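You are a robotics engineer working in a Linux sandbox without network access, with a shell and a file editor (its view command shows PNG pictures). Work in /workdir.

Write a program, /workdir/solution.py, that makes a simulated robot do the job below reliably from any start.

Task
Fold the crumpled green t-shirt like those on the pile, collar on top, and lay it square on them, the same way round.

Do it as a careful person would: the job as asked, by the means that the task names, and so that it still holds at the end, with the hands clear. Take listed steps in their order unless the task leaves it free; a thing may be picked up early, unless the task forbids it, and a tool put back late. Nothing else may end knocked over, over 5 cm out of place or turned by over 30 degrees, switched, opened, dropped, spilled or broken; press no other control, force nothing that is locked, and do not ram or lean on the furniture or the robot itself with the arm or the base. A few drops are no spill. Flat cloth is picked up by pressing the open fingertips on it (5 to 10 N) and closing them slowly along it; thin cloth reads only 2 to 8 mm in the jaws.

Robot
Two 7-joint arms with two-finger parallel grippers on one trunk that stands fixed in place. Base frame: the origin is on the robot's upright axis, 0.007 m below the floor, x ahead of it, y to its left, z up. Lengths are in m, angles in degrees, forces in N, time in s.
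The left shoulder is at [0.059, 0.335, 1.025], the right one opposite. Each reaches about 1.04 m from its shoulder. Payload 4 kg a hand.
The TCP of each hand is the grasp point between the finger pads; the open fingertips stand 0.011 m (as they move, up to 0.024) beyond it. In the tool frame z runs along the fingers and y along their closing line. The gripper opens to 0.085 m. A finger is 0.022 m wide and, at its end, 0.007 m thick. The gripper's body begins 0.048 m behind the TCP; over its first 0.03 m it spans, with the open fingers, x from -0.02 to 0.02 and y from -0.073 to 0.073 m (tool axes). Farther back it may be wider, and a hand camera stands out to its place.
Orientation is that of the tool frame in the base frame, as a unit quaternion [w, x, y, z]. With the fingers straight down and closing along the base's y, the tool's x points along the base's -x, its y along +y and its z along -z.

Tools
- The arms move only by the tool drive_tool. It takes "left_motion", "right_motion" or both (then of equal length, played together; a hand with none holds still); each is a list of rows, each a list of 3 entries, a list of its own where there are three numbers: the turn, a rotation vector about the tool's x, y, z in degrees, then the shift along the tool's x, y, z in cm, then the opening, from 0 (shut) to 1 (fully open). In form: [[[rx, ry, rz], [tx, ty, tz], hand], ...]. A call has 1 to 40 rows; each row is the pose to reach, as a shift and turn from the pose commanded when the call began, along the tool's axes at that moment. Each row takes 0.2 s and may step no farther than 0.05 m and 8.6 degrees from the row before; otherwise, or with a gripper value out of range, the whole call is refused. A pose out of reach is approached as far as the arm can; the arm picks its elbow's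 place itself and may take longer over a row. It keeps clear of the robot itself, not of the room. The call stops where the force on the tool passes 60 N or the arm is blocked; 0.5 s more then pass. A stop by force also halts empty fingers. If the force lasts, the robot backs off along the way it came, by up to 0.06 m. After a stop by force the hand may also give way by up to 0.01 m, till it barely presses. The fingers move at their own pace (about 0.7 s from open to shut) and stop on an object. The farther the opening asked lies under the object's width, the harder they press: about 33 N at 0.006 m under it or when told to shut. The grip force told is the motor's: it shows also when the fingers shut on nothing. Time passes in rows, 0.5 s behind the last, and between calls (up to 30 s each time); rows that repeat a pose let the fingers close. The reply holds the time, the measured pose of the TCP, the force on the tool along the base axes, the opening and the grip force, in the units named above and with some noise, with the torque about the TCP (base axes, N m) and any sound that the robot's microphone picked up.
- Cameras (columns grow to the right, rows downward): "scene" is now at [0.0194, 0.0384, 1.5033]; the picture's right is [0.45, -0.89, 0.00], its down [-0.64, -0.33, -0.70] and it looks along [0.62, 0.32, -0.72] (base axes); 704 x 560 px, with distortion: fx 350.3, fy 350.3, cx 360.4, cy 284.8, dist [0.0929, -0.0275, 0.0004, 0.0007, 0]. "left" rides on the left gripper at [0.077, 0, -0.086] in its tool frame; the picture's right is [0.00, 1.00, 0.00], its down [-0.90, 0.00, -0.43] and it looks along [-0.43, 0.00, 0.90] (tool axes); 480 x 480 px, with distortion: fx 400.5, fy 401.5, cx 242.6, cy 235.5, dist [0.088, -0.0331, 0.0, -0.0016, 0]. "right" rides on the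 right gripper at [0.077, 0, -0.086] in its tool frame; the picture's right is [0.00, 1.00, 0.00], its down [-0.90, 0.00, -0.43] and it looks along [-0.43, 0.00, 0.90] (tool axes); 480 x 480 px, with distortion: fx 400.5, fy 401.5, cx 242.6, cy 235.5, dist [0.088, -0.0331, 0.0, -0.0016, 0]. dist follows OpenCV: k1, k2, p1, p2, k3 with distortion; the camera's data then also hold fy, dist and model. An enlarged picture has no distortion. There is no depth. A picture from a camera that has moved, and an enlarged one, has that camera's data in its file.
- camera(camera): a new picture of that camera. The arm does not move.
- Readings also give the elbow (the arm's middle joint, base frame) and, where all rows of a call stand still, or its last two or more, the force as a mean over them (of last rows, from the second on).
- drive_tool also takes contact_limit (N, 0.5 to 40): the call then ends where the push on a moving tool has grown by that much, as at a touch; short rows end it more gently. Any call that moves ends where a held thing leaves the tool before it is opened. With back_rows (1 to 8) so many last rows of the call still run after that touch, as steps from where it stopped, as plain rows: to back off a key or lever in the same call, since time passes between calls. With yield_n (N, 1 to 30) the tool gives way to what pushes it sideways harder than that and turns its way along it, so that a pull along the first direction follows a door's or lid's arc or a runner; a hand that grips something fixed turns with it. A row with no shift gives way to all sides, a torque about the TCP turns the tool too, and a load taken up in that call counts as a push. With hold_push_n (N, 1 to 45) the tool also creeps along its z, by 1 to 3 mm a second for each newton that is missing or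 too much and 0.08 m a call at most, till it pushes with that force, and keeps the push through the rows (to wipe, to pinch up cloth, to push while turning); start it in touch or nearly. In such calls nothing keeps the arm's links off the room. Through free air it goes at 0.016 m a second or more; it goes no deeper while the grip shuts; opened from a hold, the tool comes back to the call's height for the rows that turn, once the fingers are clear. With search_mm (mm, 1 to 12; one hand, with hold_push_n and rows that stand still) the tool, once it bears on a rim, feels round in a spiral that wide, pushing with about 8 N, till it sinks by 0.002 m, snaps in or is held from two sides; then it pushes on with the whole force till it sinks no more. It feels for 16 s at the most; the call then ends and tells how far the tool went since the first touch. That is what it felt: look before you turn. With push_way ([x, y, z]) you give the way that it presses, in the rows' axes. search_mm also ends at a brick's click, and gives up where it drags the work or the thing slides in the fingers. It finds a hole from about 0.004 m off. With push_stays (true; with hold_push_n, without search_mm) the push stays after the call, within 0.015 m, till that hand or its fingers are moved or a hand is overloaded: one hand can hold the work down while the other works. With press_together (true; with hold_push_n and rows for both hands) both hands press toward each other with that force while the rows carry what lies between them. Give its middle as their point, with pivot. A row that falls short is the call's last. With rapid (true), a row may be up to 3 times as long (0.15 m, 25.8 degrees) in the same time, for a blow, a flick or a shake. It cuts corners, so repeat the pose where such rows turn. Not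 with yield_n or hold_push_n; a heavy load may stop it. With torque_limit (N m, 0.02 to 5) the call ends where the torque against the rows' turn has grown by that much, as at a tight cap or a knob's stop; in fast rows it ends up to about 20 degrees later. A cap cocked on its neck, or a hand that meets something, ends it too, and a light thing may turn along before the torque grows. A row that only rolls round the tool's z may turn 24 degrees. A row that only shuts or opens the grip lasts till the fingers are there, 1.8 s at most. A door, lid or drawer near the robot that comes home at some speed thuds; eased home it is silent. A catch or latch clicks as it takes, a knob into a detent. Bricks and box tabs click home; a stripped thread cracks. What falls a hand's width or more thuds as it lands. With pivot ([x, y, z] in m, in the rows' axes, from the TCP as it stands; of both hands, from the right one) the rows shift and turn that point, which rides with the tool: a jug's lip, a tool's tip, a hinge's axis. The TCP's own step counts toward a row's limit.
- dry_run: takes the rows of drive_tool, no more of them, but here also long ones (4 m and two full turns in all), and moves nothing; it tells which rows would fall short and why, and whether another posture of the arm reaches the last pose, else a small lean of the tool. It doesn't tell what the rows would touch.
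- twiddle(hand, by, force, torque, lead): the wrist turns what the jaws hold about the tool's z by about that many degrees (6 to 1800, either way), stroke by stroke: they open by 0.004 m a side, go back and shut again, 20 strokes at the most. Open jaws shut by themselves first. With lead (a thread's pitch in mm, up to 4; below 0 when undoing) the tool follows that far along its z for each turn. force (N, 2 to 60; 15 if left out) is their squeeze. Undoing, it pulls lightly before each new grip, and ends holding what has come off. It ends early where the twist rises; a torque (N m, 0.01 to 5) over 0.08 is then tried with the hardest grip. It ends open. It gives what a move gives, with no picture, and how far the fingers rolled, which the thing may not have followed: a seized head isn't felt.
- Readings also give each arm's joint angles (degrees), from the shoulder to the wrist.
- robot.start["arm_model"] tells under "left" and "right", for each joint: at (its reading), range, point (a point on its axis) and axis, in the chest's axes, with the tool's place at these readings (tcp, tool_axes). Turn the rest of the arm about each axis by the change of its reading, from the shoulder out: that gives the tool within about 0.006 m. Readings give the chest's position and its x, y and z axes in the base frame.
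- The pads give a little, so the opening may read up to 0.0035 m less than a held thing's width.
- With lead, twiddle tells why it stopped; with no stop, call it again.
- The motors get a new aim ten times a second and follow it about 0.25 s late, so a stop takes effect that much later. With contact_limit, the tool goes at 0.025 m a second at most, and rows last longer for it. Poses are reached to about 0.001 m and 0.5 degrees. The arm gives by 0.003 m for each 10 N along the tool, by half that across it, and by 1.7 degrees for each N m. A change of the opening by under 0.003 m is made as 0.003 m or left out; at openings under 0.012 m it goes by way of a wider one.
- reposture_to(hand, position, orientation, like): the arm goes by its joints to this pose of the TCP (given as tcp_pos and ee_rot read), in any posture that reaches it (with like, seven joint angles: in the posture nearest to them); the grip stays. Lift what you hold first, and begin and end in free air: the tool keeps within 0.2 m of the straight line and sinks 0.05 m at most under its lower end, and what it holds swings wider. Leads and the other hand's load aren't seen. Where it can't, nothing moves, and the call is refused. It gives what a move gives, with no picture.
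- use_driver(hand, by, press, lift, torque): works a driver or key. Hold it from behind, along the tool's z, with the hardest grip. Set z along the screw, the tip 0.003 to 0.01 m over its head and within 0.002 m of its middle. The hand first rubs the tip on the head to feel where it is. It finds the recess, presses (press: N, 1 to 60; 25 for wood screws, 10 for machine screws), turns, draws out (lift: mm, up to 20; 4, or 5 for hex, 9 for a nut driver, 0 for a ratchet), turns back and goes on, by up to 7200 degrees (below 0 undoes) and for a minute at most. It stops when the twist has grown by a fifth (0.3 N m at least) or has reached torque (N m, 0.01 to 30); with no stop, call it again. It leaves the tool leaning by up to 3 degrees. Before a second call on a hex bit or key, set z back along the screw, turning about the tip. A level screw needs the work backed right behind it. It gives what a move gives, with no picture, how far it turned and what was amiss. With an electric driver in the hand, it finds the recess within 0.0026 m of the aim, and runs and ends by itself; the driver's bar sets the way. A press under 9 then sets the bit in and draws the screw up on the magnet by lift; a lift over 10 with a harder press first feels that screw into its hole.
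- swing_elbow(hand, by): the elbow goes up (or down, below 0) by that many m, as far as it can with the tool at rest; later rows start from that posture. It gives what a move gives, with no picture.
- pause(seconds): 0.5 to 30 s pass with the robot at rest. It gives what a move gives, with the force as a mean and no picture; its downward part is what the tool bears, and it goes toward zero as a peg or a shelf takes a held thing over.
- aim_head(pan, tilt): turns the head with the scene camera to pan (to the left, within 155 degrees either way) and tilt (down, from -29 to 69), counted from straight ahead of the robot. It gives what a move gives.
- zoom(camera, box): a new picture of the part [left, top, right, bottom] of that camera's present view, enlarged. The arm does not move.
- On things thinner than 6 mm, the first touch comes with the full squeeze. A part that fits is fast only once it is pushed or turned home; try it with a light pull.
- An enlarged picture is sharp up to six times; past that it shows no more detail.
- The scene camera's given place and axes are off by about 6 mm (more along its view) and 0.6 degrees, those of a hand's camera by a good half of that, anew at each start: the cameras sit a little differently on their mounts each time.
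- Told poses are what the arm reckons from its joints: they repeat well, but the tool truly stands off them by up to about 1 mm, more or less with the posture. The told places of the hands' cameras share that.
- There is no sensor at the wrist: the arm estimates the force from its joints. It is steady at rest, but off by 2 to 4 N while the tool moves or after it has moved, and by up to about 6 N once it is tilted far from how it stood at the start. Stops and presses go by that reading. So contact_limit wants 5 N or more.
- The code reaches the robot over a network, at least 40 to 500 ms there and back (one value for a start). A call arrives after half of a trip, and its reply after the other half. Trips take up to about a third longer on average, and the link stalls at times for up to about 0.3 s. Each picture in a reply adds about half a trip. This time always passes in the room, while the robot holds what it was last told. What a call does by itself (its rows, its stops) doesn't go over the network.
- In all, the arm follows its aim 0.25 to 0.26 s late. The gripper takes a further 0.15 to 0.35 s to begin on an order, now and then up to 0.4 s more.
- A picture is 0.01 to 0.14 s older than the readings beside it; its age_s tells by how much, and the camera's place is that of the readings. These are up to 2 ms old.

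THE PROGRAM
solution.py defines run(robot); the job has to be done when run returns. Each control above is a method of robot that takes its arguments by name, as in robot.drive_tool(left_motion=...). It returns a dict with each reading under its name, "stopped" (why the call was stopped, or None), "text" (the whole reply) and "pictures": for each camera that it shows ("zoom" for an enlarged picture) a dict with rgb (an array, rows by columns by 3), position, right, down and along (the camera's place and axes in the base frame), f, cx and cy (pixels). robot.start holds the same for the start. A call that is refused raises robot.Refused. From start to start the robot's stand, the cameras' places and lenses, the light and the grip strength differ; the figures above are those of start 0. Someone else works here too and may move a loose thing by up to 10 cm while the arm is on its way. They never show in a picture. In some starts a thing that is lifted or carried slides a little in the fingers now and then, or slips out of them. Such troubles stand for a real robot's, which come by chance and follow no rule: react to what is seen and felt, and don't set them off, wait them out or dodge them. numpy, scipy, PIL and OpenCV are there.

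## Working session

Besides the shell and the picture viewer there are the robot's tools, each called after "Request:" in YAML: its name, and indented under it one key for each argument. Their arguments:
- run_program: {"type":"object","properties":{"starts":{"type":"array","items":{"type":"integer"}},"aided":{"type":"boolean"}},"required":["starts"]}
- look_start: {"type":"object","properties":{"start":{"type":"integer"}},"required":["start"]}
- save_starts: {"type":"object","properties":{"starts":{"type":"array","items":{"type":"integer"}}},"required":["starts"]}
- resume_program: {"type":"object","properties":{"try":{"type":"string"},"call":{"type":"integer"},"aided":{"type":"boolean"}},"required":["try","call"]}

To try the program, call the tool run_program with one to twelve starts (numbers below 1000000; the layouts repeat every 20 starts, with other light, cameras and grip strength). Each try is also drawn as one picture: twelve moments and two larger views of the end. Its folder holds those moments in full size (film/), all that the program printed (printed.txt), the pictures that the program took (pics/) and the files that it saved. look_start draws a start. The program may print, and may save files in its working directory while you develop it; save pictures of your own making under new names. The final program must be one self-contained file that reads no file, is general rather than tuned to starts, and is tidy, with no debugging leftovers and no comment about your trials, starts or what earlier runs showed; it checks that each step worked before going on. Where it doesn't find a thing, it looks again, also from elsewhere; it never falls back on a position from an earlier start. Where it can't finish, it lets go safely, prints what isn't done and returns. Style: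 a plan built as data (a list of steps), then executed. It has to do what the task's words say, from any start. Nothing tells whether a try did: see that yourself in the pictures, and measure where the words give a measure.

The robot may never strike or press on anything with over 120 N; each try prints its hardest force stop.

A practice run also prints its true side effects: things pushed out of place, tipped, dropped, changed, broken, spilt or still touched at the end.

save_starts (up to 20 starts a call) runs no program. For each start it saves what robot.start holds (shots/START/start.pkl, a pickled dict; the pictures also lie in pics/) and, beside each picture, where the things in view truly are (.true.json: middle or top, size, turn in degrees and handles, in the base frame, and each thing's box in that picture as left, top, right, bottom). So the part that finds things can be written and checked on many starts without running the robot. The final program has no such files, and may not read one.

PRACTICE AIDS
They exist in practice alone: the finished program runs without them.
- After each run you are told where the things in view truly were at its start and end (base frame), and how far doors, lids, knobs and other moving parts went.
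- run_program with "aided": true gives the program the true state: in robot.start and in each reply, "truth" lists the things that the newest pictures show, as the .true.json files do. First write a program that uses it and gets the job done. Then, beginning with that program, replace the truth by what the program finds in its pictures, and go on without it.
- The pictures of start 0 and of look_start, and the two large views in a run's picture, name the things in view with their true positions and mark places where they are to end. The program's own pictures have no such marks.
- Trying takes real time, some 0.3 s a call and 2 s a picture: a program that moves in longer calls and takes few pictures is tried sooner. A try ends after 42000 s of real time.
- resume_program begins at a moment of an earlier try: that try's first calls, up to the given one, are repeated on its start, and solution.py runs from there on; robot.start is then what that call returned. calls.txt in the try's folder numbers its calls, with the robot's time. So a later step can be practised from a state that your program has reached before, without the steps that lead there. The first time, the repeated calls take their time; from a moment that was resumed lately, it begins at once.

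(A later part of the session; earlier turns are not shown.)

```bash
cd /workdir/dev; cat e5.py fake.py ft.sh b.sh L.py mont.py
```

```text
VAR = {}
def lane(b):
    mids = Grid(b.table, 0.02).points().reshape(-1, 1, 2)
    d = 0.27 * toward(np.arange(30., 151, 5))
    ends = {h: mids + SIDE[h] * d for h in HANDS}
    cost = 0
    for h in HANDS:
        cost = cost + lean_needed(h, ends[h], b.z) + 0.4 * lean_needed(h, mids - 0.7 * SIDE[h] * d, b.z + 0.54) + 1000 * np.maximum(0.13 - b.room(ends[h]), 0) + 300 * np.maximum(0.45 - norm(ends[h] - ARM_AXIS[h]), 0)
    i = np.unravel_index(np.argmin(cost), cost.shape)
    return {h: ends[h][i] for h in HANDS}

def sharpest(loop, k=8):
    return np.sum((loop - (np.roll(loop, k, 0) + np.roll(loop, -k, 0)) / 2) * normals(loop, k), -1)

def inward(s, p, d):
    pts = s.grid.points()[s.mask]; c = pts[norm(pts - p) < 0.05].mean(0)
    return p + d * unit(c - p)

def SHOW(name, s, frame=None, poly=PATTERN, spots=(), text=""):
    g = Grid(Rect((s.outline.min(0) + s.outline.max(0)) / 2, s.grid.rect.angle, np.array([.28, .3]) * (0.6 if name in ("package", "placed") else 1)), 0.001 * (0.6 if name in ("package", "placed") else 1)); im = s.view.from_above(g, VAR["z"] + 0.004)
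    if frame is not None:
        for p in resample(frame.world(poly), 0.012): cv2.circle(im, tuple(int(v) for v in g.pixels(p)), 1, (255, 255, 255), -1)
    for p in spots: cv2.circle(im, tuple(int(v) for v in g.pixels(p)), 4, (255, 0, 0), -1)
    cv2.putText(im, text, (5, im.shape[0] - 10), 0, .8, (255, 255, 0), 2)
    SAVE(name, im)

def drape_way(held, trail, length):
    """held: two points; trail: unit vector toward where the cloth lies."""
    return np.array([at(held + trail * off, z) for off, z in ((length + 0.02, length + 0.03), (0.03, 0.025), (0.0, 0.01))])

def open_up(b, s):
    arms, ends = b.arms, lane(b)
    q = inward(s, s.outline[np.argmax(sharpest(s.outline) * (np.sum(normals(s.outline, 8) * -unit(s.outline), -1) > VAR["facing"]))], 0.015)
    h = min(HANDS, key=lambda h: norm(q - ARM_AXIS[h]))
    SHOW("heap", s, spots=[q])
    for i in range(4):
        b.pinch({h: b.easy_pose(h, q, b.z)})
        if i: b.let_go(OTHER[h]); b.park(OTHER[h])
        A = ends[OTHER[h]] + 0.06 * unit(ends[h] - ends[OTHER[h]])
        P = lambda xy, z: Pose(at(xy, b.z + z), float(azimuth(h, xy)), np.zeros(2), 0.)
        arms.move({h: shifted(arms.pose[h], 0.04 * UP), "speed": GENTLE}, {h: P(A, 0.54), "speed": 0.33}, {"rows": 2}, {h: P(ends[h], 0.03)})
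        s = b.look(np.array(list(ends.values())) + [[.09, .09], [-.09, -.09]])
        d = norm(s.outline - arms.pose[h].tip[:2]); LOG("rope length", d.max(), d.min())
        q = inward(s, s.outline[np.argmax(d + VAR["sharp"] * sharpest(s.outline) - (d < d.max() - 0.04))], 0.017); h = OTHER[h]
        SHOW("rope", s, spots=[q], text="%.3f" % d.max())
        if d.max() > 0.43: break
    held = arms.pose[OTHER[h]]
    grip = Grip(0.0, HANDS, {h: b.easy_pose(h, q, b.z), OTHER[h]: held})
    half = norm(at(q, b.z) - held.tip) / 2
    pair = np.array([[0, half], [0, -half]])
    lays = [Lay(drape_way(pair, np.array([k, 0]), 0.28), np.array([[0, .25], [0, -.25], [k * .28, .12], [k * .28, -.12], [-k * .03, 0]]), [[(np.array([[k * .265, e * .08], [0, e * half]]), False)] for e in (1, -1)]) for k in (1., -1.)]
    return b.carry([grip], 0.15 * UP, lays)[0]

def shows_print(s, frame):
    chest = s.grid.filled(frame.world(CHEST.corners()))
    inner = morph(ndimage.binary_fill_holes(s.mask), cv2.MORPH_ERODE, 4) & chest
    red = s.image[..., 0].astype(float)
    area = np.sum(inner & ~s.mask & (red > 1.7 * np.median(red[s.mask]))) * s.grid.cell ** 2
    LOG("print area cm2", area * 1e4)
    return area > 2e-4

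CREASE = np.array([[-0.046, 0.095], [-0.414, 0.095]])
def corner_spot(s, frame, corner):
    local = SHIRT.near(s.outline, frame, corner)
    out = turned(unit(corner - [-0.2, 0.0] if corner[0] > -0.3 else np.sign(corner)), local.angle)
    tip = s.outline[np.argmin(norm(s.outline - local.world(corner) - 0.08 * out))]
    return inward(s, tip, 0.018), norm(tip - local.world(corner))

def spread(b, s, m, up):
    choices = []
    for pair in (np.array([SLEEVE, HEM]), np.array([SLEEVE, HEM]) * MIRROR, both_sides(HEM)):
        spots, misses = zip(*(corner_spot(s, m.frame, c) for c in pair))
        choices.append((sum(misses) + 0.02 * (pair[0, 0] == pair[1, 0]), pair, np.array(spots)))
    LOG("misses", [c[0] for c in choices])
    miss, pair, spots = min(choices, key=lambda c: c[0])
    SHOW("open", s, m.frame, spots=spots, text="%.2f up %d" % (m.score, up))
    if not up: pair = pair * MIRROR
    along = unit(pair[0] - pair[1]); trail = turned(along, 90.0); trail *= np.sign(trail @ ([-0.2, 0] - pair[0]))
    sep = min(norm(pair[0] - pair[1]) - 0.045, norm(spots[0] - spots[1]) + 0.0)
    held = pair.mean(0) + 0.025 * trail + np.array([[0.5], [-0.5]]) * along * sep
    length = np.max((PATTERN - held[0]) @ trail)
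    lays = []
    for shown, cost in ((length, 0), (0.37, 25), (0.3, 60)):
        way = drape_way(held, trail, shown)
        if shown < length:
            way = np.vstack([[at(held + trail * (2 * shown - length - 0.03), length + 0.03), at(held + trail * shown, shown)], way[1:]])
        cover = SHIRT.loop[(SHIRT.loop - held[0]) @ trail < shown + 0.01]
        cover = cv2.approxPolyDP(cv2.convexHull(np.float32(cover)), 0.008, True)[:, 0]
        lays.append(Lay(way, cover, [[(CREASE * f, True) for f in (1, MIRROR) if np.max((CREASE * f - held[0]) @ trail) < shown - 0.02]], lambda *_, cost=cost: cost))
    return b.carry(b.pair_grips(spots, False), at(0.5 * (s.outline.mean(0) - spots.mean(0)), 0.25), [l for l in lays if l.grips[0]])[0]

STRIP_SHAPE = np.array([[-0.021, 0.01], [-0.014, 0.034], NECK, [-0.026, 0.093], [-0.43, 0.093]])
STRIP_SHAPE = np.vstack([STRIP_SHAPE, STRIP_SHAPE[::-1] * MIRROR])
STRIP = Pattern(STRIP_SHAPE, both_sides(NECK, STRIP_SHAPE[4]))
WAIST = np.array([[-0.23, 0.065], [-0.23, -0.065]])

def fold_sides(b, s, m):
    choices = []
    for flip in (np.ones(2), MIRROR):
        pair = CREASE * flip
        frames = [SHIRT.near(s.outline, m.frame, p) for p in pair]
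        spots = np.array([f.world(p) for f, p in zip(frames, pair)])
        errs = [np.mean(cKDTree(s.outline).query(f.world(SHIRT.loop[norm(SHIRT.loop - p) < 0.08]))[0]) for f, p in zip(frames, pair)]
        grips = b.pair_grips(spots, True, VAR["cgap"])
        LOG("crease errs", errs, [g.cost for g in grips], norm(spots[0] - spots[1]))
        if grips and max(errs) < 0.012: choices.append((sum(errs) + 1e-4 * grips[0].cost, flip, spots, grips))
    if not choices: return None
    _, flip, spots, grips = min(choices, key=lambda c: c[0])
    SHOW("flat", s, m.frame, spots=spots, text="%.2f" % m.score)
    p = VAR["cgap"] / 2; w = 0.0925; H = 0.19 - p
    sep = min(norm(spots[0] - spots[1]) + 0.004, 0.37)
    xs = np.array([CREASE[0, 0], CREASE[0, 0] - sep])
    stages = [(-w + 0.19, H + 0.185), (-w - 0.025, H - 0.025), (-w - 0.025, H - 0.025), (w - p - 0.02, 0.02), (w - p, 0.008)]
    way = np.array([[[x, y * flip[1], z] for x in xs] for y, z in stages])
    lay = Lay(way, STRIP_SHAPE, [[(WAIST, True)]])
    return b.carry(grips, at(0.1 * unit(s.outline.mean(0) - spots.mean(0)), 0.25), [lay])

def fold_half(b, s, frame):
    c, a = STRIP.settle(s.outline, normals(s.outline, 3), frame.centre[None] + s.outline.mean(0) - frame.world(STRIP.loop.mean(0)), np.array([frame.angle]))
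    frame2 = Rect(c[0], a[0], None)
    loc = frame2.local(s.outline)
    LOG("strip", frame.local(frame2.centre), frame2.angle - frame.angle, "x", loc[:, 0].min(), loc[:, 0].max(), "y", [(round(loc[np.abs(loc[:, 0] - x) < .01, 1].min(), 3), round(loc[np.abs(loc[:, 0] - x) < .01, 1].max(), 3)) for x in (-.06, -.15, -.23, -.31, -.38)])
    ys = loc[np.abs(loc[:, 0] + 0.23) < .02, 1]
    for inset, creased in ((VAR["inset"], True), (0.014, True), (0.014, False)):
        spots = frame2.world(np.array([[-0.23, ys.max() - inset], [-0.23, ys.min() + inset]]))
        grips = b.pair_grips(spots, creased, VAR["hgap"])
        if grips: break
    LOG("waist", inset, creased)
    SHOW("strip", s, frame2, STRIP_SHAPE, spots)
    half = norm(spots[0] - spots[1]) / 2 + 0.001
    held = np.array([[-0.205, half], [-0.205, -half]])
    box = Rect(np.array([-0.113, 0]), 0.0, np.array([0.113, 0.095]))
    goal = b.pile.world([0.0, 0.3 * np.sign(b.pile.local(s.outline.mean(0))[1])])
    lay = Lay(drape_way(held, np.array([1.0, 0]), 0.215), box.corners(), [], lambda middle, turn: 150 * norm(middle - goal) + 0.5 * np.abs(wrap(turn - b.pile.angle)))
    s, frame = b.carry(grips, at(0.12 * toward(frame2.angle), 0.245), [lay], 0.005)
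    return s, frame

def measure(b, s, angle, z, name):
    loop = s.view.relevel(s.outline, b.z + 0.004, z + 0.008)
    r = bounding_rect(loop); k = int(np.round(wrap(angle - r.angle) / 90))
    r = Rect(r.centre, r.angle + 90 * k, r.half[::(-1) ** abs(k)])
    LOG(name, "size", 2 * r.half, "fill %.2f" % (signed_area(loop) / 4 / np.prod(r.half)), "off", b.pile.local(r.centre), wrap(r.angle - b.pile.angle))
    SHOW(name, s, text="%.3f x %.3f" % tuple(2 * r.half))
    return r

def transport(b, s, r):
    arms, kind = b.arms, VAR["move"]
    own = {"edge": [-1, 0], "corner": [-1, -1], "side": [0, -1]}[kind[0]] * (r.half - 0.024)
    goal = b.pile.world(own * (1 - 0.01 / norm(own)))
    h = min(HANDS, key=lambda h: norm(b.pile.centre - ARM_AXIS[h]))
    spot = r.world(own)
    opts = b.pinch_poses(h, spot, r.angle + bearing(own) + 90, 0.05) or b.pinch_poses(h, spot, None, 0.05)
    pose = opts[0][1]
    b.pinch({h: pose}, 0.009)
    turn = wrap(b.pile.angle - r.angle); back = turned(-unit(own), b.pile.angle); length = 2 * norm(own) + 0.005
    P = lambda xy, z, t=1.0: Pose(at(xy, z), pose.heading + t * turn, np.zeros(2), 0.)
    shot = lambda: SAVE("move", View(b.zoom(np.array([arms.pose[h].tip + 0.03 * UP, at(arms.pose[h].tip[:2] + back * 0.1, b.z)]), 50)).rgb)
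    if kind[1] == "lift":
        arms.move({h: P(r.centre, b.z + length + 0.06, 0)}, {h: P(goal + back * (length + 0.01), b.pile_top + length + 0.02)}, {"rows": 3}, speed=0.15); shot()
        arms.move({h: P(goal + back * length / 2, b.pile_top + length / 2)}, speed=0.1); shot()
    else:
        hz = b.pile_top + VAR["lift"]
        mid = goal + back * (length + 0.0)
        arms.move({h: P(spot, b.z + 0.03, 0)}, {h: P((spot + mid) / 2, hz, 0.5)}, {h: P(mid, hz)}, speed=0.1); shot()
        arms.move({h: P(goal + back * length / 2, hz)}, speed=0.1); shot()
    arms.move({h: P(goal + back * 0.02, b.pile_top + 0.025)}, {h: P(goal, b.pile_top + 0.012)}, speed=0.1)
    b.let_go(h, away=-0.02 * back); b.park()
    def final():
        g = Grid(b.pile._replace(half=np.array([.19, .19])), 0.0007); im = View(b.zoom(at(g.rect.corners(), b.pile_top)), b.fix).from_above(g, b.pile_top + 0.015)
        for p in resample(b.pile.corners(), 0.012): cv2.circle(im, tuple(int(v) for v in g.pixels(p)), 1, (255, 255, 255), -1)
        SAVE("final", im)
    final()
    pose = b.easy_pose(h, b.pile.centre, b.pile_top + 0.03, gap=0.07)
    b.go({h: pose}); arms.move({h: shifted(pose, -0.04 * UP)}, speed=0.025, contact_limit=5)
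    pose = shifted(arms.pose[h], 0.001 * UP)
    arms.move({h: pose}, {h: shifted(pose, at(0.02 * toward(b.pile.angle + 90), 0), heading=pose.heading + 10)}, speed=0.02)
    arms.move({h: shifted(arms.pose[h], 0.04 * UP)}, speed=GENTLE); b.park(); final()

def job(robot):
    k = [1, 2, 5, 10, 11, 13, 14, 19, 0, 3, 12, 7].index(START)
    VAR.update(facing=[0, -2][k % 2], sharp=[0, 2, 2][k % 3], cgap=[0.04, 0.03][k // 2 % 2], hgap=[0.05, 0.04][k % 2], inset=[0.022, 0.016, 0.028][k % 3], lift=[0.03, 0.06][k // 4 % 2],
               move=[("edge", "lift"), ("corner", "lift"), ("side", "drag"), ("corner", "drag")][k % 4] if k < 8 else [("side", "lift"), ("corner", "lift"), ("side", "drag"), ("corner", "drag")][k % 4]); LOG(VAR)
    b = Bench(robot); b.survey(); VAR["z"] = b.z
    LOG("survey", b.z, b.pile_top, b.pile, b.table, len(b.sightings))
    DUMP("bench", dict(z=b.z, pile_top=b.pile_top, pile=tuple(b.pile), table=tuple(b.table), fix=b.fix))
    s = open_up(b, b.look())
    for attempt in range(4):
        m = SHIRT.find(s.outline); up = shows_print(s, m.frame); cover = signed_area(s.outline) / signed_area(PATTERN)
        LOG("match", m.score, "up", up, "cover", cover)
        if m.score < 0.45:
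            if attempt: return
            s = open_up(b, s); continue
        done = up and m.score > 0.9 and fold_sides(b, s, m)
        if done: break
        if attempt == 3: SHOW("last", s, m.frame); return
        s = spread(b, s, m, up)
    s, frame = fold_half(b, *done)
    r = measure(b, s, frame.angle, b.z, "package")
    transport(b, s, r)

def run(robot):
    try:
        job(robot)
    except Exception as e:
        LOG(_tb.format_exc()); print(repr(e)[:100])
"""A kinematic stand-in for catching plain code errors offline: the cloth is painted where it was meant to go."""
import numpy as np, pickle, glob, cv2, json, os, sys, time
from scipy.spatial.transform import Rotation as R
class Fake:
    class Refused(Exception): pass
    def __init__(s, n):
        s.start = pickle.load(open(f'/workdir/shots/{n}/start.pkl', 'rb')); s.st = {k: v for k, v in s.start.items() if k != 'pictures'}; s.st['text'] = ''
        s.truth = json.load(open(f'/workdir/shots/{n}/pics/000_scene.true.json'))['things']; s.z = s.truth[0]['neck'][2] - .003
        s.paint = None
    def rep(s, **k): return {**s.st, **k}
    def reposture_to(s, hand, position, orientation, like=None):
        s.st[hand + '_tcp_pos'] = position; s.st[hand + '_ee_rot'] = orientation; return s.rep()
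    def camera(s, camera): return s.rep(pictures={'scene': s.start['pictures']['scene']})
    def pause(s, seconds): return s.rep()
    def zoom(s, camera, box): return s.rep(pictures={'zoom': s.paint or s.start['pictures']['scene']})
    def drive_tool(s, rapid=False, contact_limit=None, hold_push_n=None, push_way=None, **k):
        json.dumps(k); stop = None
        for h in ('left', 'right'):
            if h + '_motion' not in k: continue
            w, x, y, z = s.st[h + '_ee_rot']; R0 = R.from_quat([x, y, z, w]); p0 = np.array(s.st[h + '_tcp_pos']); pr, Rr = p0, R0
            assert 1 <= len(k[h + '_motion']) <= 40
            for r, t, g in k[h + '_motion']:
                p = p0 + R0.apply(t) / 100; Q = R0 * R.from_rotvec(r, degrees=True); f = 3 if rapid else 1
                if np.linalg.norm(p - pr) > .05 * f or np.degrees((Rr.inv() * Q).magnitude()) > 8.6 * f or not 0 <= g <= 1: raise s.Refused('row')
                pr, Rr = p, Q
                if contact_limit and p[2] < s.z + .08: stop = 'touch'; break
            x, y, z, w = Q.as_quat(); s.st[h + '_ee_rot'] = [w, x, y, z]; s.st[h + '_tcp_pos'] = p.tolist(); s.st[h + '_width'] = max(g * .085, .008); n = len(k[h + '_motion'])
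        s.st['clock'] += .2 * n + .7
        return s.rep(stopped=stop)
def play(n):
    os.makedirs(f'/tmp/fake_start{n}', exist_ok=True); os.chdir(f'/tmp/fake_start{n}'); os.system('rm -f *')
    g = {}; exec(compile(open('/workdir/solution.py').read(), '/workdir/solution.py', 'exec'), g)
    f = Fake(int(n)); B = g['Bench']; g['DUMP'] = lambda *a: None
    def survey(b):
        for h in g['HANDS']: b.arms.straighten(h)
        b.z = f.z; b.pile_top = f.z + .041
        b.wide = f.start['pictures']['scene']; f.b = b
        heap = np.array(f.truth[0]['centre'][:2]); k = np.array(f.truth[0]['corners']); a = float(g['bearing'](k[0] - k[2])) - 65.8
        T = f.T = g['Rect'](heap, a, None); pc = T.world([-.018, -.373])
        b.table = g['Rect'](T.world([0.0975, 0.024]), a, np.array([.3125, .631])); b.pile = g['Rect'](pc, a + 1.5, np.array([.111, .092]))
        paint(heap + .1 * g['toward'](np.arange(0., 360, 72)))
    def paint(poly, frame=None):
        pic = dict(f.start['pictures']['scene']); im = np.zeros_like(pic['rgb']) + np.uint8([180, 130, 80]); v = g['View'](pic)
        fill = lambda p, c, z: cv2.fillPoly(im, [np.int32(8 * v.pixels(g['at'](p, z)))], c, cv2.LINE_AA, shift=3)
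        fill(f.b.pile.corners(), (50, 100, 70), f.z + .03); fill(poly, (50, 100, 70), f.z + .004)
        if frame is not None: fill(frame.world(g['CHEST']._replace(half=np.array([.015, .05])).corners()), (240, 240, 240), f.z)
        pic['rgb'] = im; f.paint = pic
    look, plan = B.look, B.plan_carry
    def look2(b, *a, **k):
        held = [h for h in g['HANDS'] if b.arms.pose[h].gap == 0]
        if len(held) == 1:
            t = b.arms.pose[held[0]].tip[:2]; d = g['bearing'](np.mean(a[0], 0) - t)
            paint(t + g['turned'](np.array([[0, 0], [.36, -.07], [.46, 0], [.36, .07]]), d))
        return look(b, *a, **k)
    def plan2(b, grips, rise, lays):
        t = time.time(); r = plan(b, grips, rise, lays); fr = r[2]; g['LOG']('plan time %.2f' % (time.time() - t), 'L', *[f.T.local(r[1][i]['left'].tip) for i in (0, 7, -1)], 'R', *[f.T.local(r[1][i]['right'].tip) for i in (0, 7, -1)])
        if len(lays[0].grips) == 2:
            ends = [r[1][-1][h].tip[:2] for h in g['HANDS']][::1 if (int(n) + int(os.environ.get('FLIP', 0))) % 2 else -1]; tr = g['unit'](r[1][-3]['left'].tip[:2] - r[1][-1]['left'].tip[:2])
            for flip in (1, g['MIRROR']):
                P = np.vstack([g['PATTERN'][-5:], g['PATTERN'][:8]]) * flip
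                Q = g['turned'](P - (P[0] + P[-1]) / 2, g['bearing'](ends[0] - ends[1]) - g['bearing'](P[0] - P[-1]))
                if Q.mean(0) @ tr > 0: paint(Q + np.mean(ends, 0) - .02 * tr)
        else: paint(fr.world(np.array([p for p in g['SHIRT'].loop if cv2.pointPolygonTest(r[3].cover, tuple(p), True) > -.01]) if r[3].cover.dtype == np.float32 else r[3].cover), fr)
        return r
    B.survey, B.look, B.plan_carry = survey, look2, plan2
    g['run'](f); print(n, 'clock %.0f' % f.st['clock'])
if __name__ == '__main__':
    for n in sys.argv[1:]: play(n)
for F in 0 1; do FLIP=$F python fake.py "$@" | grep -v clock | tr '\n' ' '; echo; for n in "$@"; do echo -n "$n: "; grep '^plan' /tmp/fake_start$n/log.txt | awk '$2=="time"{printf "| ",$3;next}{printf "%s c%s sk%d g%s ",$2,$4,$6,$NF}'; echo; done; done
cd /workdir/dev; cat p[0-9]*.py dbg.py "$@" > ../solution.py
import pickle,glob,sys,re,os
_src=''.join(open('/workdir/dev/'+f).read() for f in sorted(os.listdir('/workdir/dev')) if re.match(r'p\d.*\.py$',f))
exec(compile(_src,'parts','exec'))
np.set_printoptions(precision=3,suppress=True,linewidth=200)
def save(f,im): cv2.imwrite(f,np.ascontiguousarray(im[...,::-1]) if im.ndim==3 else im)
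def tile(ims,cols):
    h=max(i.shape[0] for i in ims); w=max(i.shape[1] for i in ims)
    o=np.zeros((h*((len(ims)+cols-1)//cols),w*cols,3),np.uint8)
    for k,i in enumerate(ims): o[k//cols*h:k//cols*h+i.shape[0],k%cols*w:k%cols*w+i.shape[1]]=i
    return o
import sys,re
from PIL import Image, ImageDraw
out,cols,h=sys.argv[1],int(sys.argv[2]),int(sys.argv[3])
ims=[]
for f in sys.argv[4:]:
    i=Image.open(f).convert('RGB'); i=i.resize((int(i.width*h/i.height),h),Image.LANCZOS)
    s=re.findall(r'start(\d+)',f)
    ImageDraw.Draw(i).text((3,3),(s[-1]+' ' if s else '')+f.split('/')[-1][:-4],fill=(255,255,0)); ims.append(i)
if cols>100:
    rows=[[]]
    for i in ims:
        if rows[-1] and sum(j.width for j in rows[-1])+i.width>cols: rows.append([])
        rows[-1].append(i)
else: rows=[ims[i:i+cols] for i in range(0,len(ims),cols)]
W=max(sum(i.width for i in r) for r in rows)
o=Image.new('RGB',(W,h*len(rows)))
for k,r in enumerate(rows):
    x=0
    for i in r: o.paste(i,(x,k*h)); x+=i.width
o.save(out); print(o.size)
```

View /workdir/start0/pics/000_scene.png

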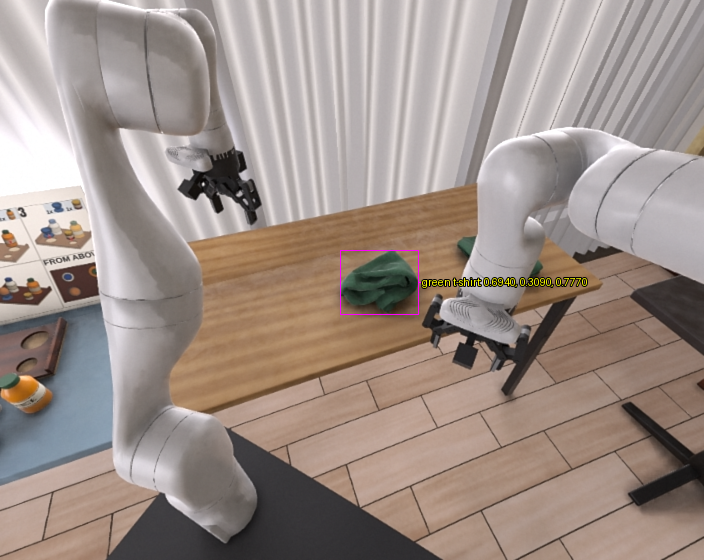

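```bash
cd /workdir; ls runs/008_start14 runs/008_start14/film | head -80; cat shots/1/pics/000_scene.true.json; python dev/mont.py /tmp/m.png 6 300 runs/008_start{1,5,14,19,3,12}/d*_flat.jpg runs/008_start{1,5,14,19,3,12}/d*_strip.jpg runs/008_start{1,5,14,19,3,12}/d*_package.jpg
```

```text
runs/008_start14:
calls.txt
d018_heap.jpg
d023_rope.jpg
d030_rope.jpg
d035_air.jpg
d039_open.jpg
d044_air.jpg
d048_open.jpg
d053_air.jpg
d057_flat.jpg
d062_air.jpg
d066_strip.jpg
d071_air.jpg
d075_package.jpg
d081_move.jpg
d083_move.jpg
d087_final.jpg
d093_final.jpg
film
film.png
k017_bench.pkl
k018_look.pkl
k023_look.pkl
k030_look.pkl
k039_look.pkl
k048_look.pkl
k057_look.pkl
k066_look.pkl
k075_look.pkl
log.txt
pics
printed.txt
solution.py

runs/008_start14/film:
00_0s.png
01_16s.png
02_36s.png
03_52s.png
04_76s.png
05_95s.png
06_115s.png
07_135s.png
08_169s.png
09_192s.png
10_227s.png
11_265s.png
{"time_s": 0.0, "things": [{"name": "green t-shirt", "centre": [0.694, -0.329, 0.768], "corners": [[0.73, -0.205, 0.757], [0.591, -0.293, 0.74], [0.63, -0.405, 0.774], [0.772, -0.391, 0.788]], "top_z": 0.817, "own_corners": [[0.66, -0.316, 0.74], [0.672, -0.258, 0.74], [0.651, -0.295, 0.762], [0.729, -0.33, 0.74]], "lies_open": 0.21, "neck": [0.73, -0.267, 0.741], "box": [330, 253, 402, 312]}]}(1926, 900)
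```

View /tmp/m.png

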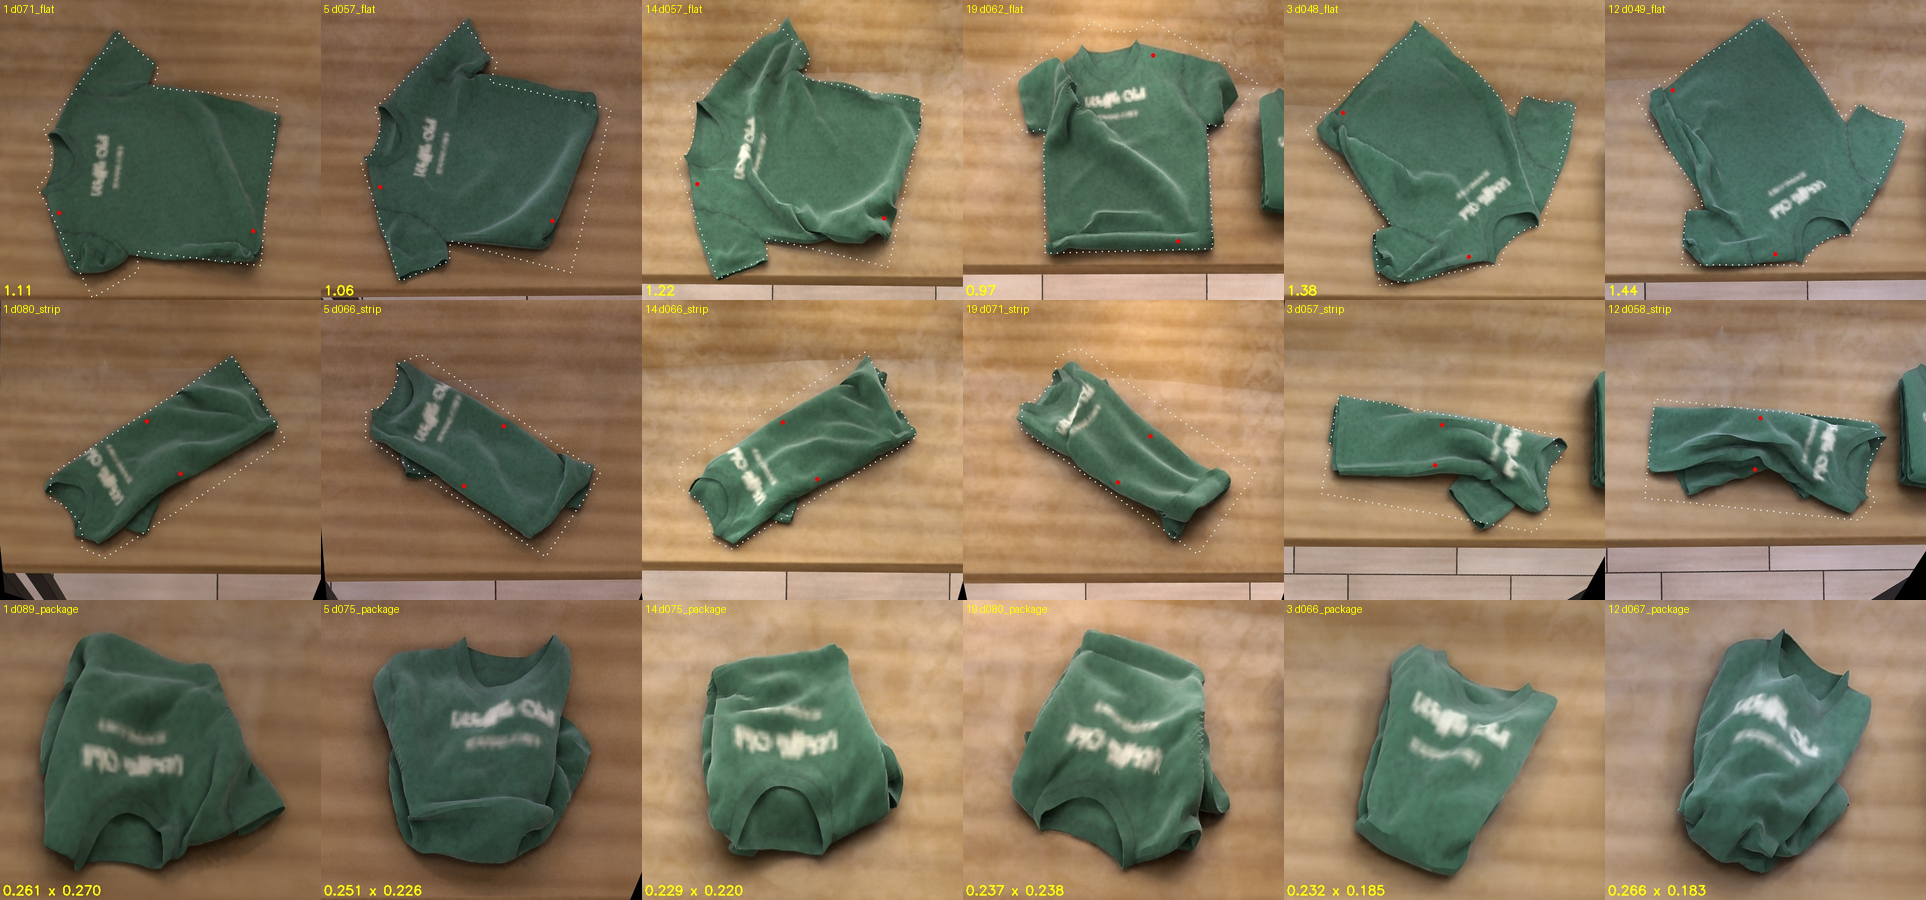

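```bash
cd /workdir; python dev/mont.py /tmp/m2.png 1900 300 runs/008_start{1,5,14,19,3,12}/d*_{move,final}.jpg; cat runs/008_start14/printed.txt | tail -20; cat shots/14/pics/000_scene.true.json; for i in 2 5 10 13 19; do cat shots/$i/pics/000_scene.true.json | cut -c380-; echo; done
```

```text
(1725, 1500)
{"time_s": 0.0, "things": [{"name": "green t-shirt", "centre": [0.707, -0.069, 0.779], "corners": [[0.737, 0.057, 0.768], [0.603, -0.039, 0.751], [0.647, -0.148, 0.784], [0.788, -0.127, 0.799]], "top_z": 0.828, "own_corners": [[0.672, -0.058, 0.751], [0.681, 0.001, 0.751], [0.663, -0.037, 0.772], [0.742, -0.068, 0.751]], "lies_open": 0.21, "neck": [0.74, -0.005, 0.752], "box": [314, 229, 376, 279]}, {"name": "folded green t-shirt", "centre": [0.692, -0.442, 0.781], "size": [0.189, 0.229, 0.021], "yaw": -88.0, "tilt": 0, "foot_top_z": [0.77, 0.791], "box": [421, 224, 485, 270]}, {"name": "folded green t-shirt", "centre": [0.702, -0.45, 0.759], "size": [0.189, 0.229, 0.021], "yaw": -91.0, "tilt": 0, "foot_top_z": [0.747, 0.772], "box": [421, 234, 483, 272]}]}: [302, 290, 370, 347]}]}

: [339, 245, 411, 304]}]}

 [312, 249, 383, 307]}, {"name": "folded green t-shirt", "centre": [0.655, -0.688, 0.779], "size": [0.189, 0.229, 0.021], "yaw": -91.0, "tilt": 0, "foot_top_z": [0.768, 0.789], "box": [421, 228, 496, 276]}, {"name": "folded green t-shirt", "centre": [0.665, -0.697, 0.757], "size": [0.189, 0.229, 0.021], "yaw": -94.0, "tilt": 0, "foot_top_z": [0.745, 0.77], "box": [421, 242, 494, 279]}]}

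[270, 223, 350, 288]}, {"name": "folded green t-shirt", "centre": [0.707, -0.634, 0.774], "size": [0.189, 0.229, 0.021], "yaw": -86.0, "tilt": 0, "foot_top_z": [0.764, 0.784], "box": [385, 189, 466, 242]}, {"name": "folded green t-shirt", "centre": [0.718, -0.641, 0.753], "size": [0.189, 0.229, 0.021], "yaw": -89.0, "tilt": 0, "foot_top_z": [0.74, 0.765], "box": [385, 208, 464, 245]}]}

364, 351]}]}
```

View /tmp/m2.png

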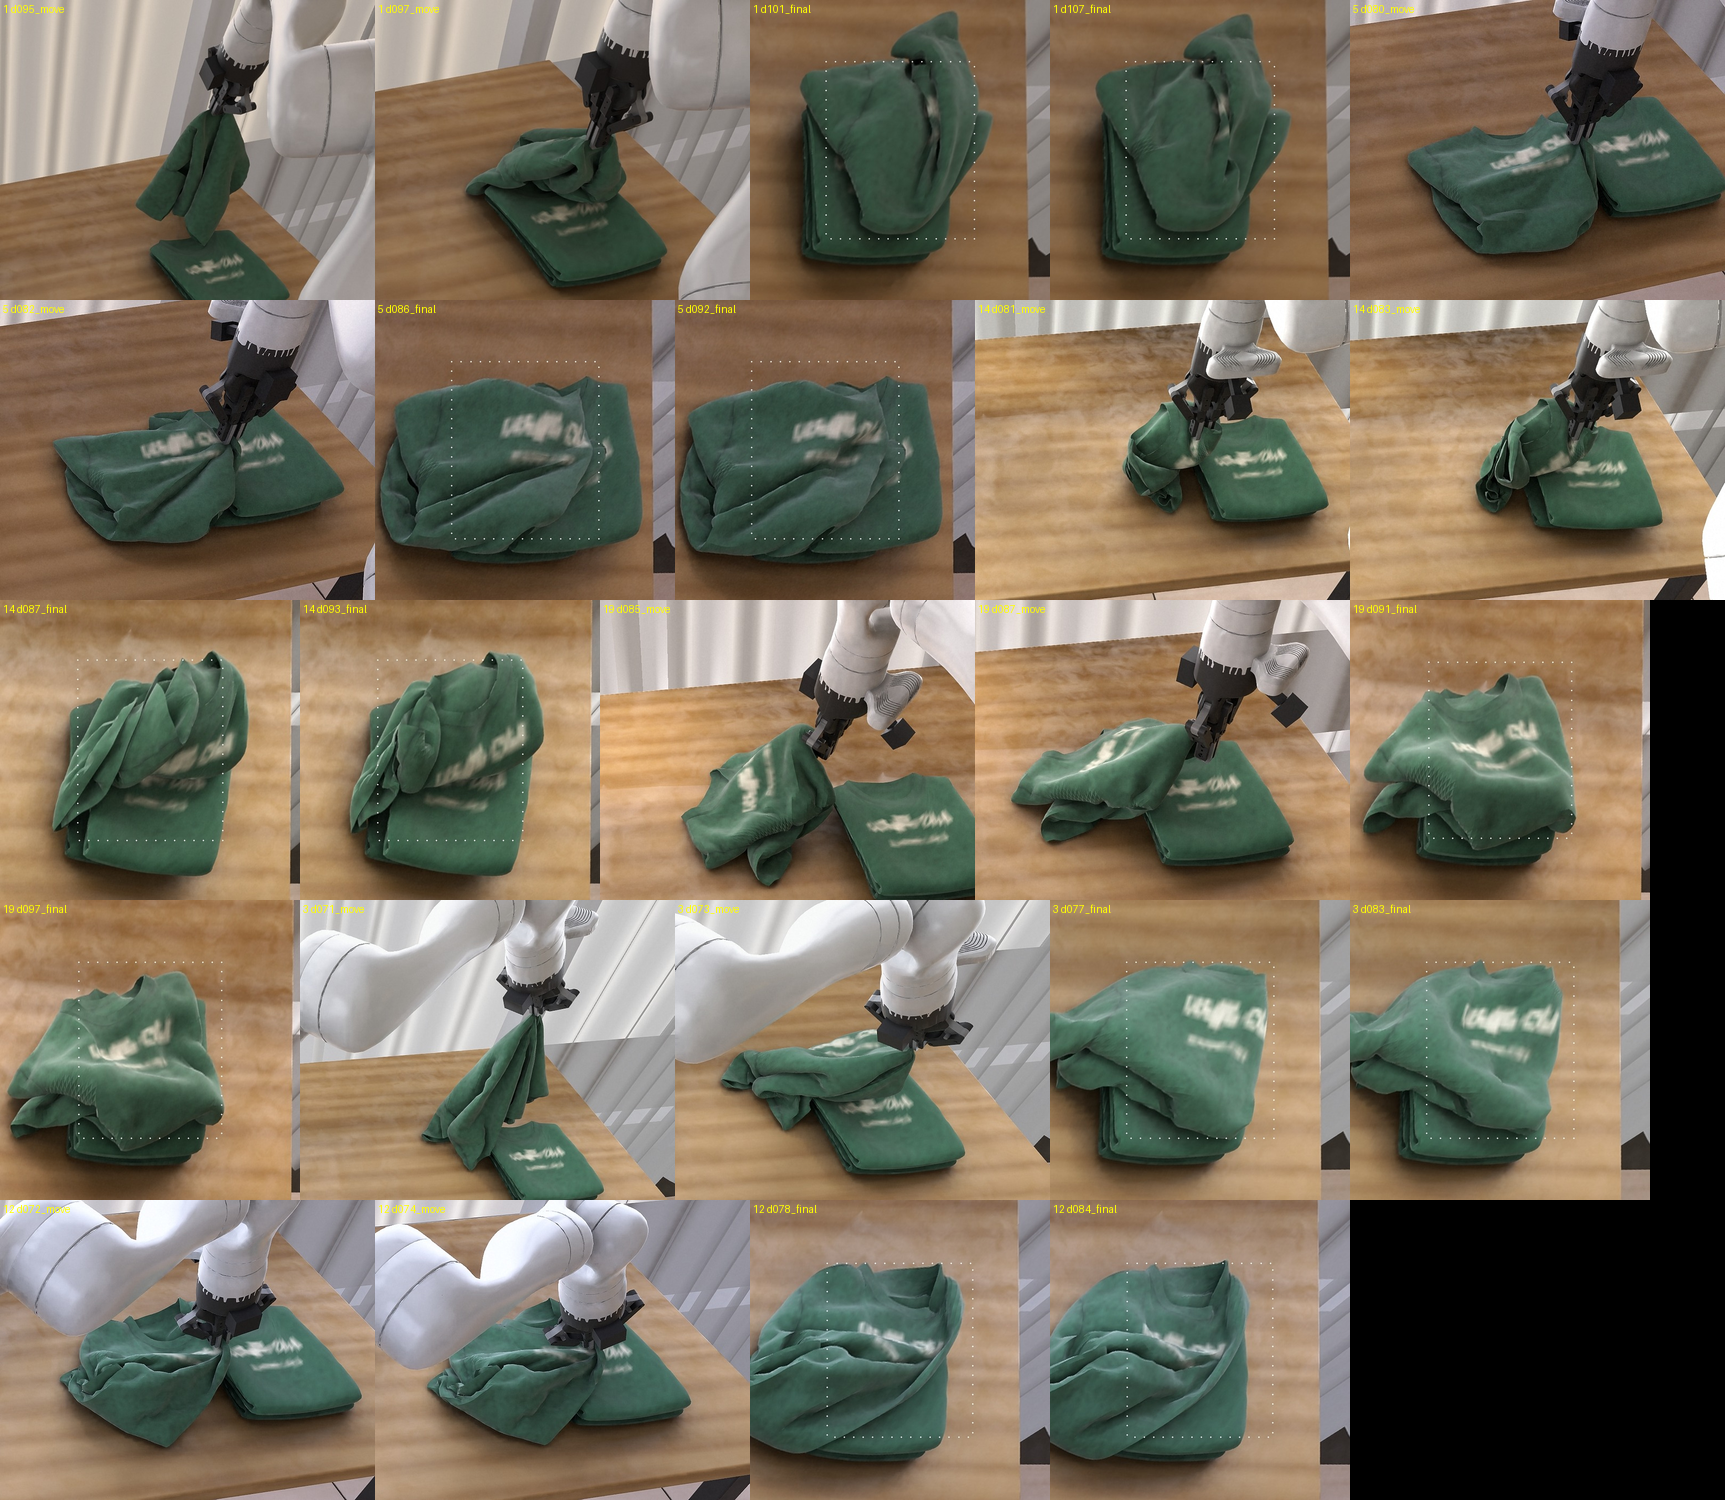

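View /workdir/runs/008_start5/film.png

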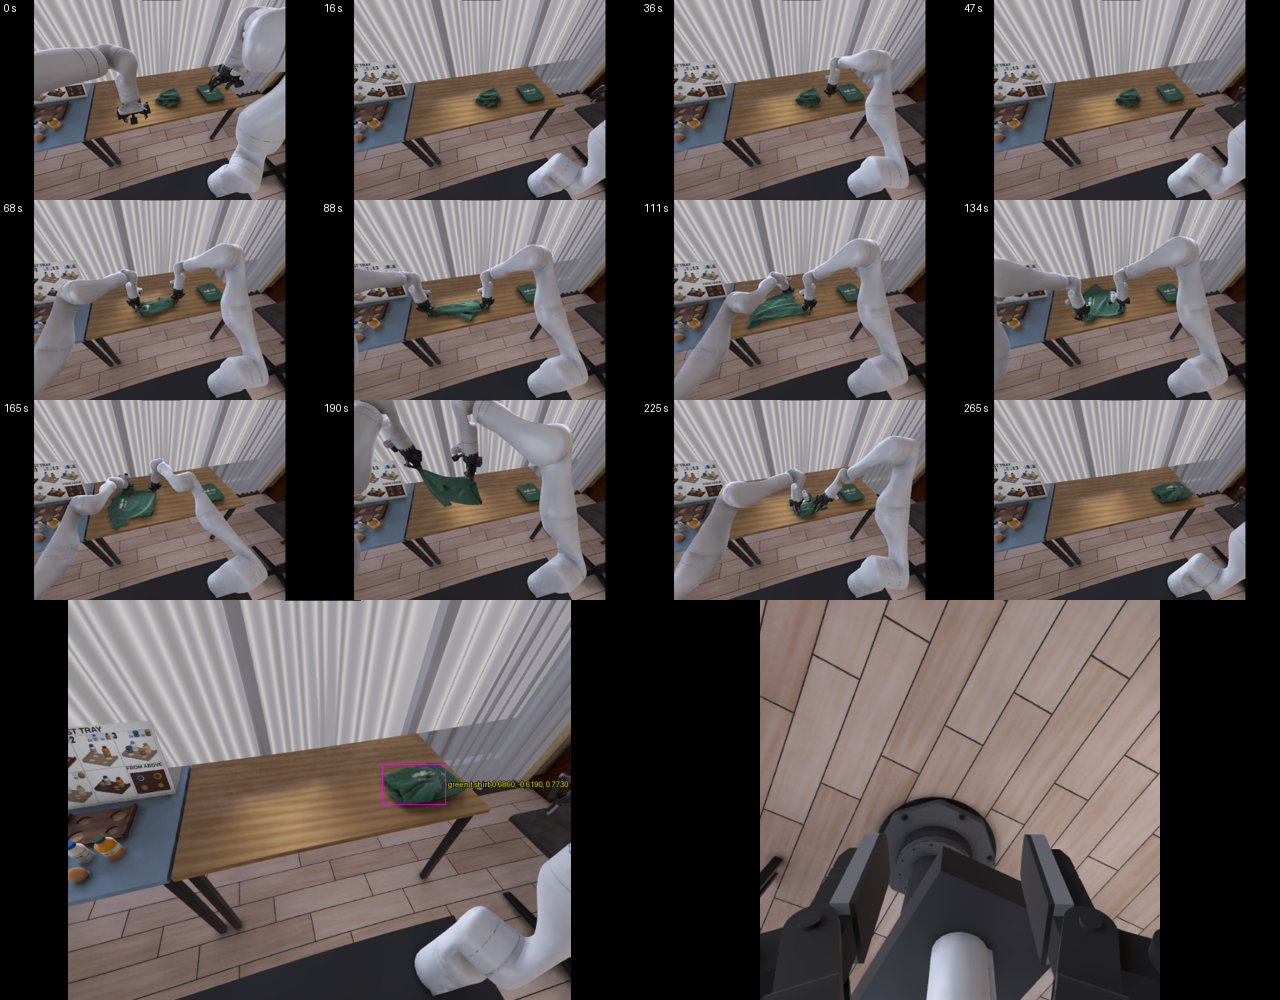

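```bash
cd /workdir; grep -h "^survey" runs/008_start*/log.txt | cut -c1-200; ls runs/008_start5/pics | tail -8; cat $(ls runs/008_start5/pics/*true.json 2>/dev/null | tail -1)
```

```text
survey 0.7469441515480553 0.7846419972409843 Rect(centre=array([1.002, 0.015]), angle=45.65491174580319, half=array([0.122, 0.103])) Rect(centre=array([0.771, 0.383]), angle=48.0, half=array([0.328, 0
survey 0.7386044662129072 0.7763780509674401 Rect(centre=array([ 0.664, -0.713]), angle=-2.7714251265088024, half=array([0.112, 0.094])) Rect(centre=array([ 0.789, -0.308]), angle=-2.0, half=array([0.
survey 0.7473016885982106 0.788368966111077 Rect(centre=array([ 0.657, -0.696]), angle=-2.5598707458495937, half=array([0.11 , 0.092])) Rect(centre=array([ 0.782, -0.299]), angle=-2.0, half=array([0.3
survey 0.7416062333708577 0.7789689765589073 Rect(centre=array([ 0.65, -0.7 ]), angle=-2.4963157481007556, half=array([0.112, 0.094])) Rect(centre=array([ 0.775, -0.296]), angle=-2.0, half=array([0.30
survey 0.7440744544555772 0.7818589990112974 Rect(centre=array([0.956, 0.13 ]), angle=51.66704595484558, half=array([0.11 , 0.092])) Rect(centre=array([0.733, 0.453]), angle=51.0, half=array([0.304, 0
survey 0.742353627656554 0.7828510337377597 Rect(centre=array([ 0.708, -0.641]), angle=2.6614724145732964, half=array([0.111, 0.092])) Rect(centre=array([ 0.799, -0.228]), angle=3.0, half=array([0.3  
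survey 0.7492793920996509 0.7866 Rect(centre=array([ 0.696, -0.454]), angle=0.5764574168020431, half=array([0.114, 0.091])) Rect(centre=array([ 0.798, -0.052]), angle=1.0, half=array([0.308, 0.628])) 
survey 0.7479171100869938 0.7868510502562028 Rect(centre=array([ 0.768, -0.351]), angle=4.834304940021809, half=array([0.111, 0.09 ])) Rect(centre=array([0.843, 0.059]), angle=4.0, half=array([0.3  , 
survey 0.7302362929737473 0.7673780455025647 Rect(centre=array([ 0.665, -0.706]), angle=-1.725166246556455, half=array([0.112, 0.094])) Rect(centre=array([ 0.785, -0.301]), angle=-1.0, half=array([0.3
survey 0.7457187088814818 0.786385183204673 Rect(centre=array([0.952, 0.108]), angle=50.121778343085225, half=array([0.111, 0.093])) Rect(centre=array([0.728, 0.438]), angle=51.0, half=array([0.308, 0
survey 0.7328689849172974 0.7706561901905924 Rect(centre=array([ 0.698, -0.655]), angle=-0.02863372561620281, half=array([0.112, 0.093])) Rect(centre=array([ 0.805, -0.244]), angle=0.0, half=array([0.
survey 0.7325975241335441 0.7734832148280835 Rect(centre=array([ 1.043, -0.161]), angle=38.899404972099575, half=array([0.114, 0.096])) Rect(centre=array([0.861, 0.232]), angle=39.0, half=array([0.304
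108_zoom.json
108_zoom.png
110_zoom.json
110_zoom.png
115_zoom.json
115_zoom.png
121_zoom.json
121_zoom.png
```

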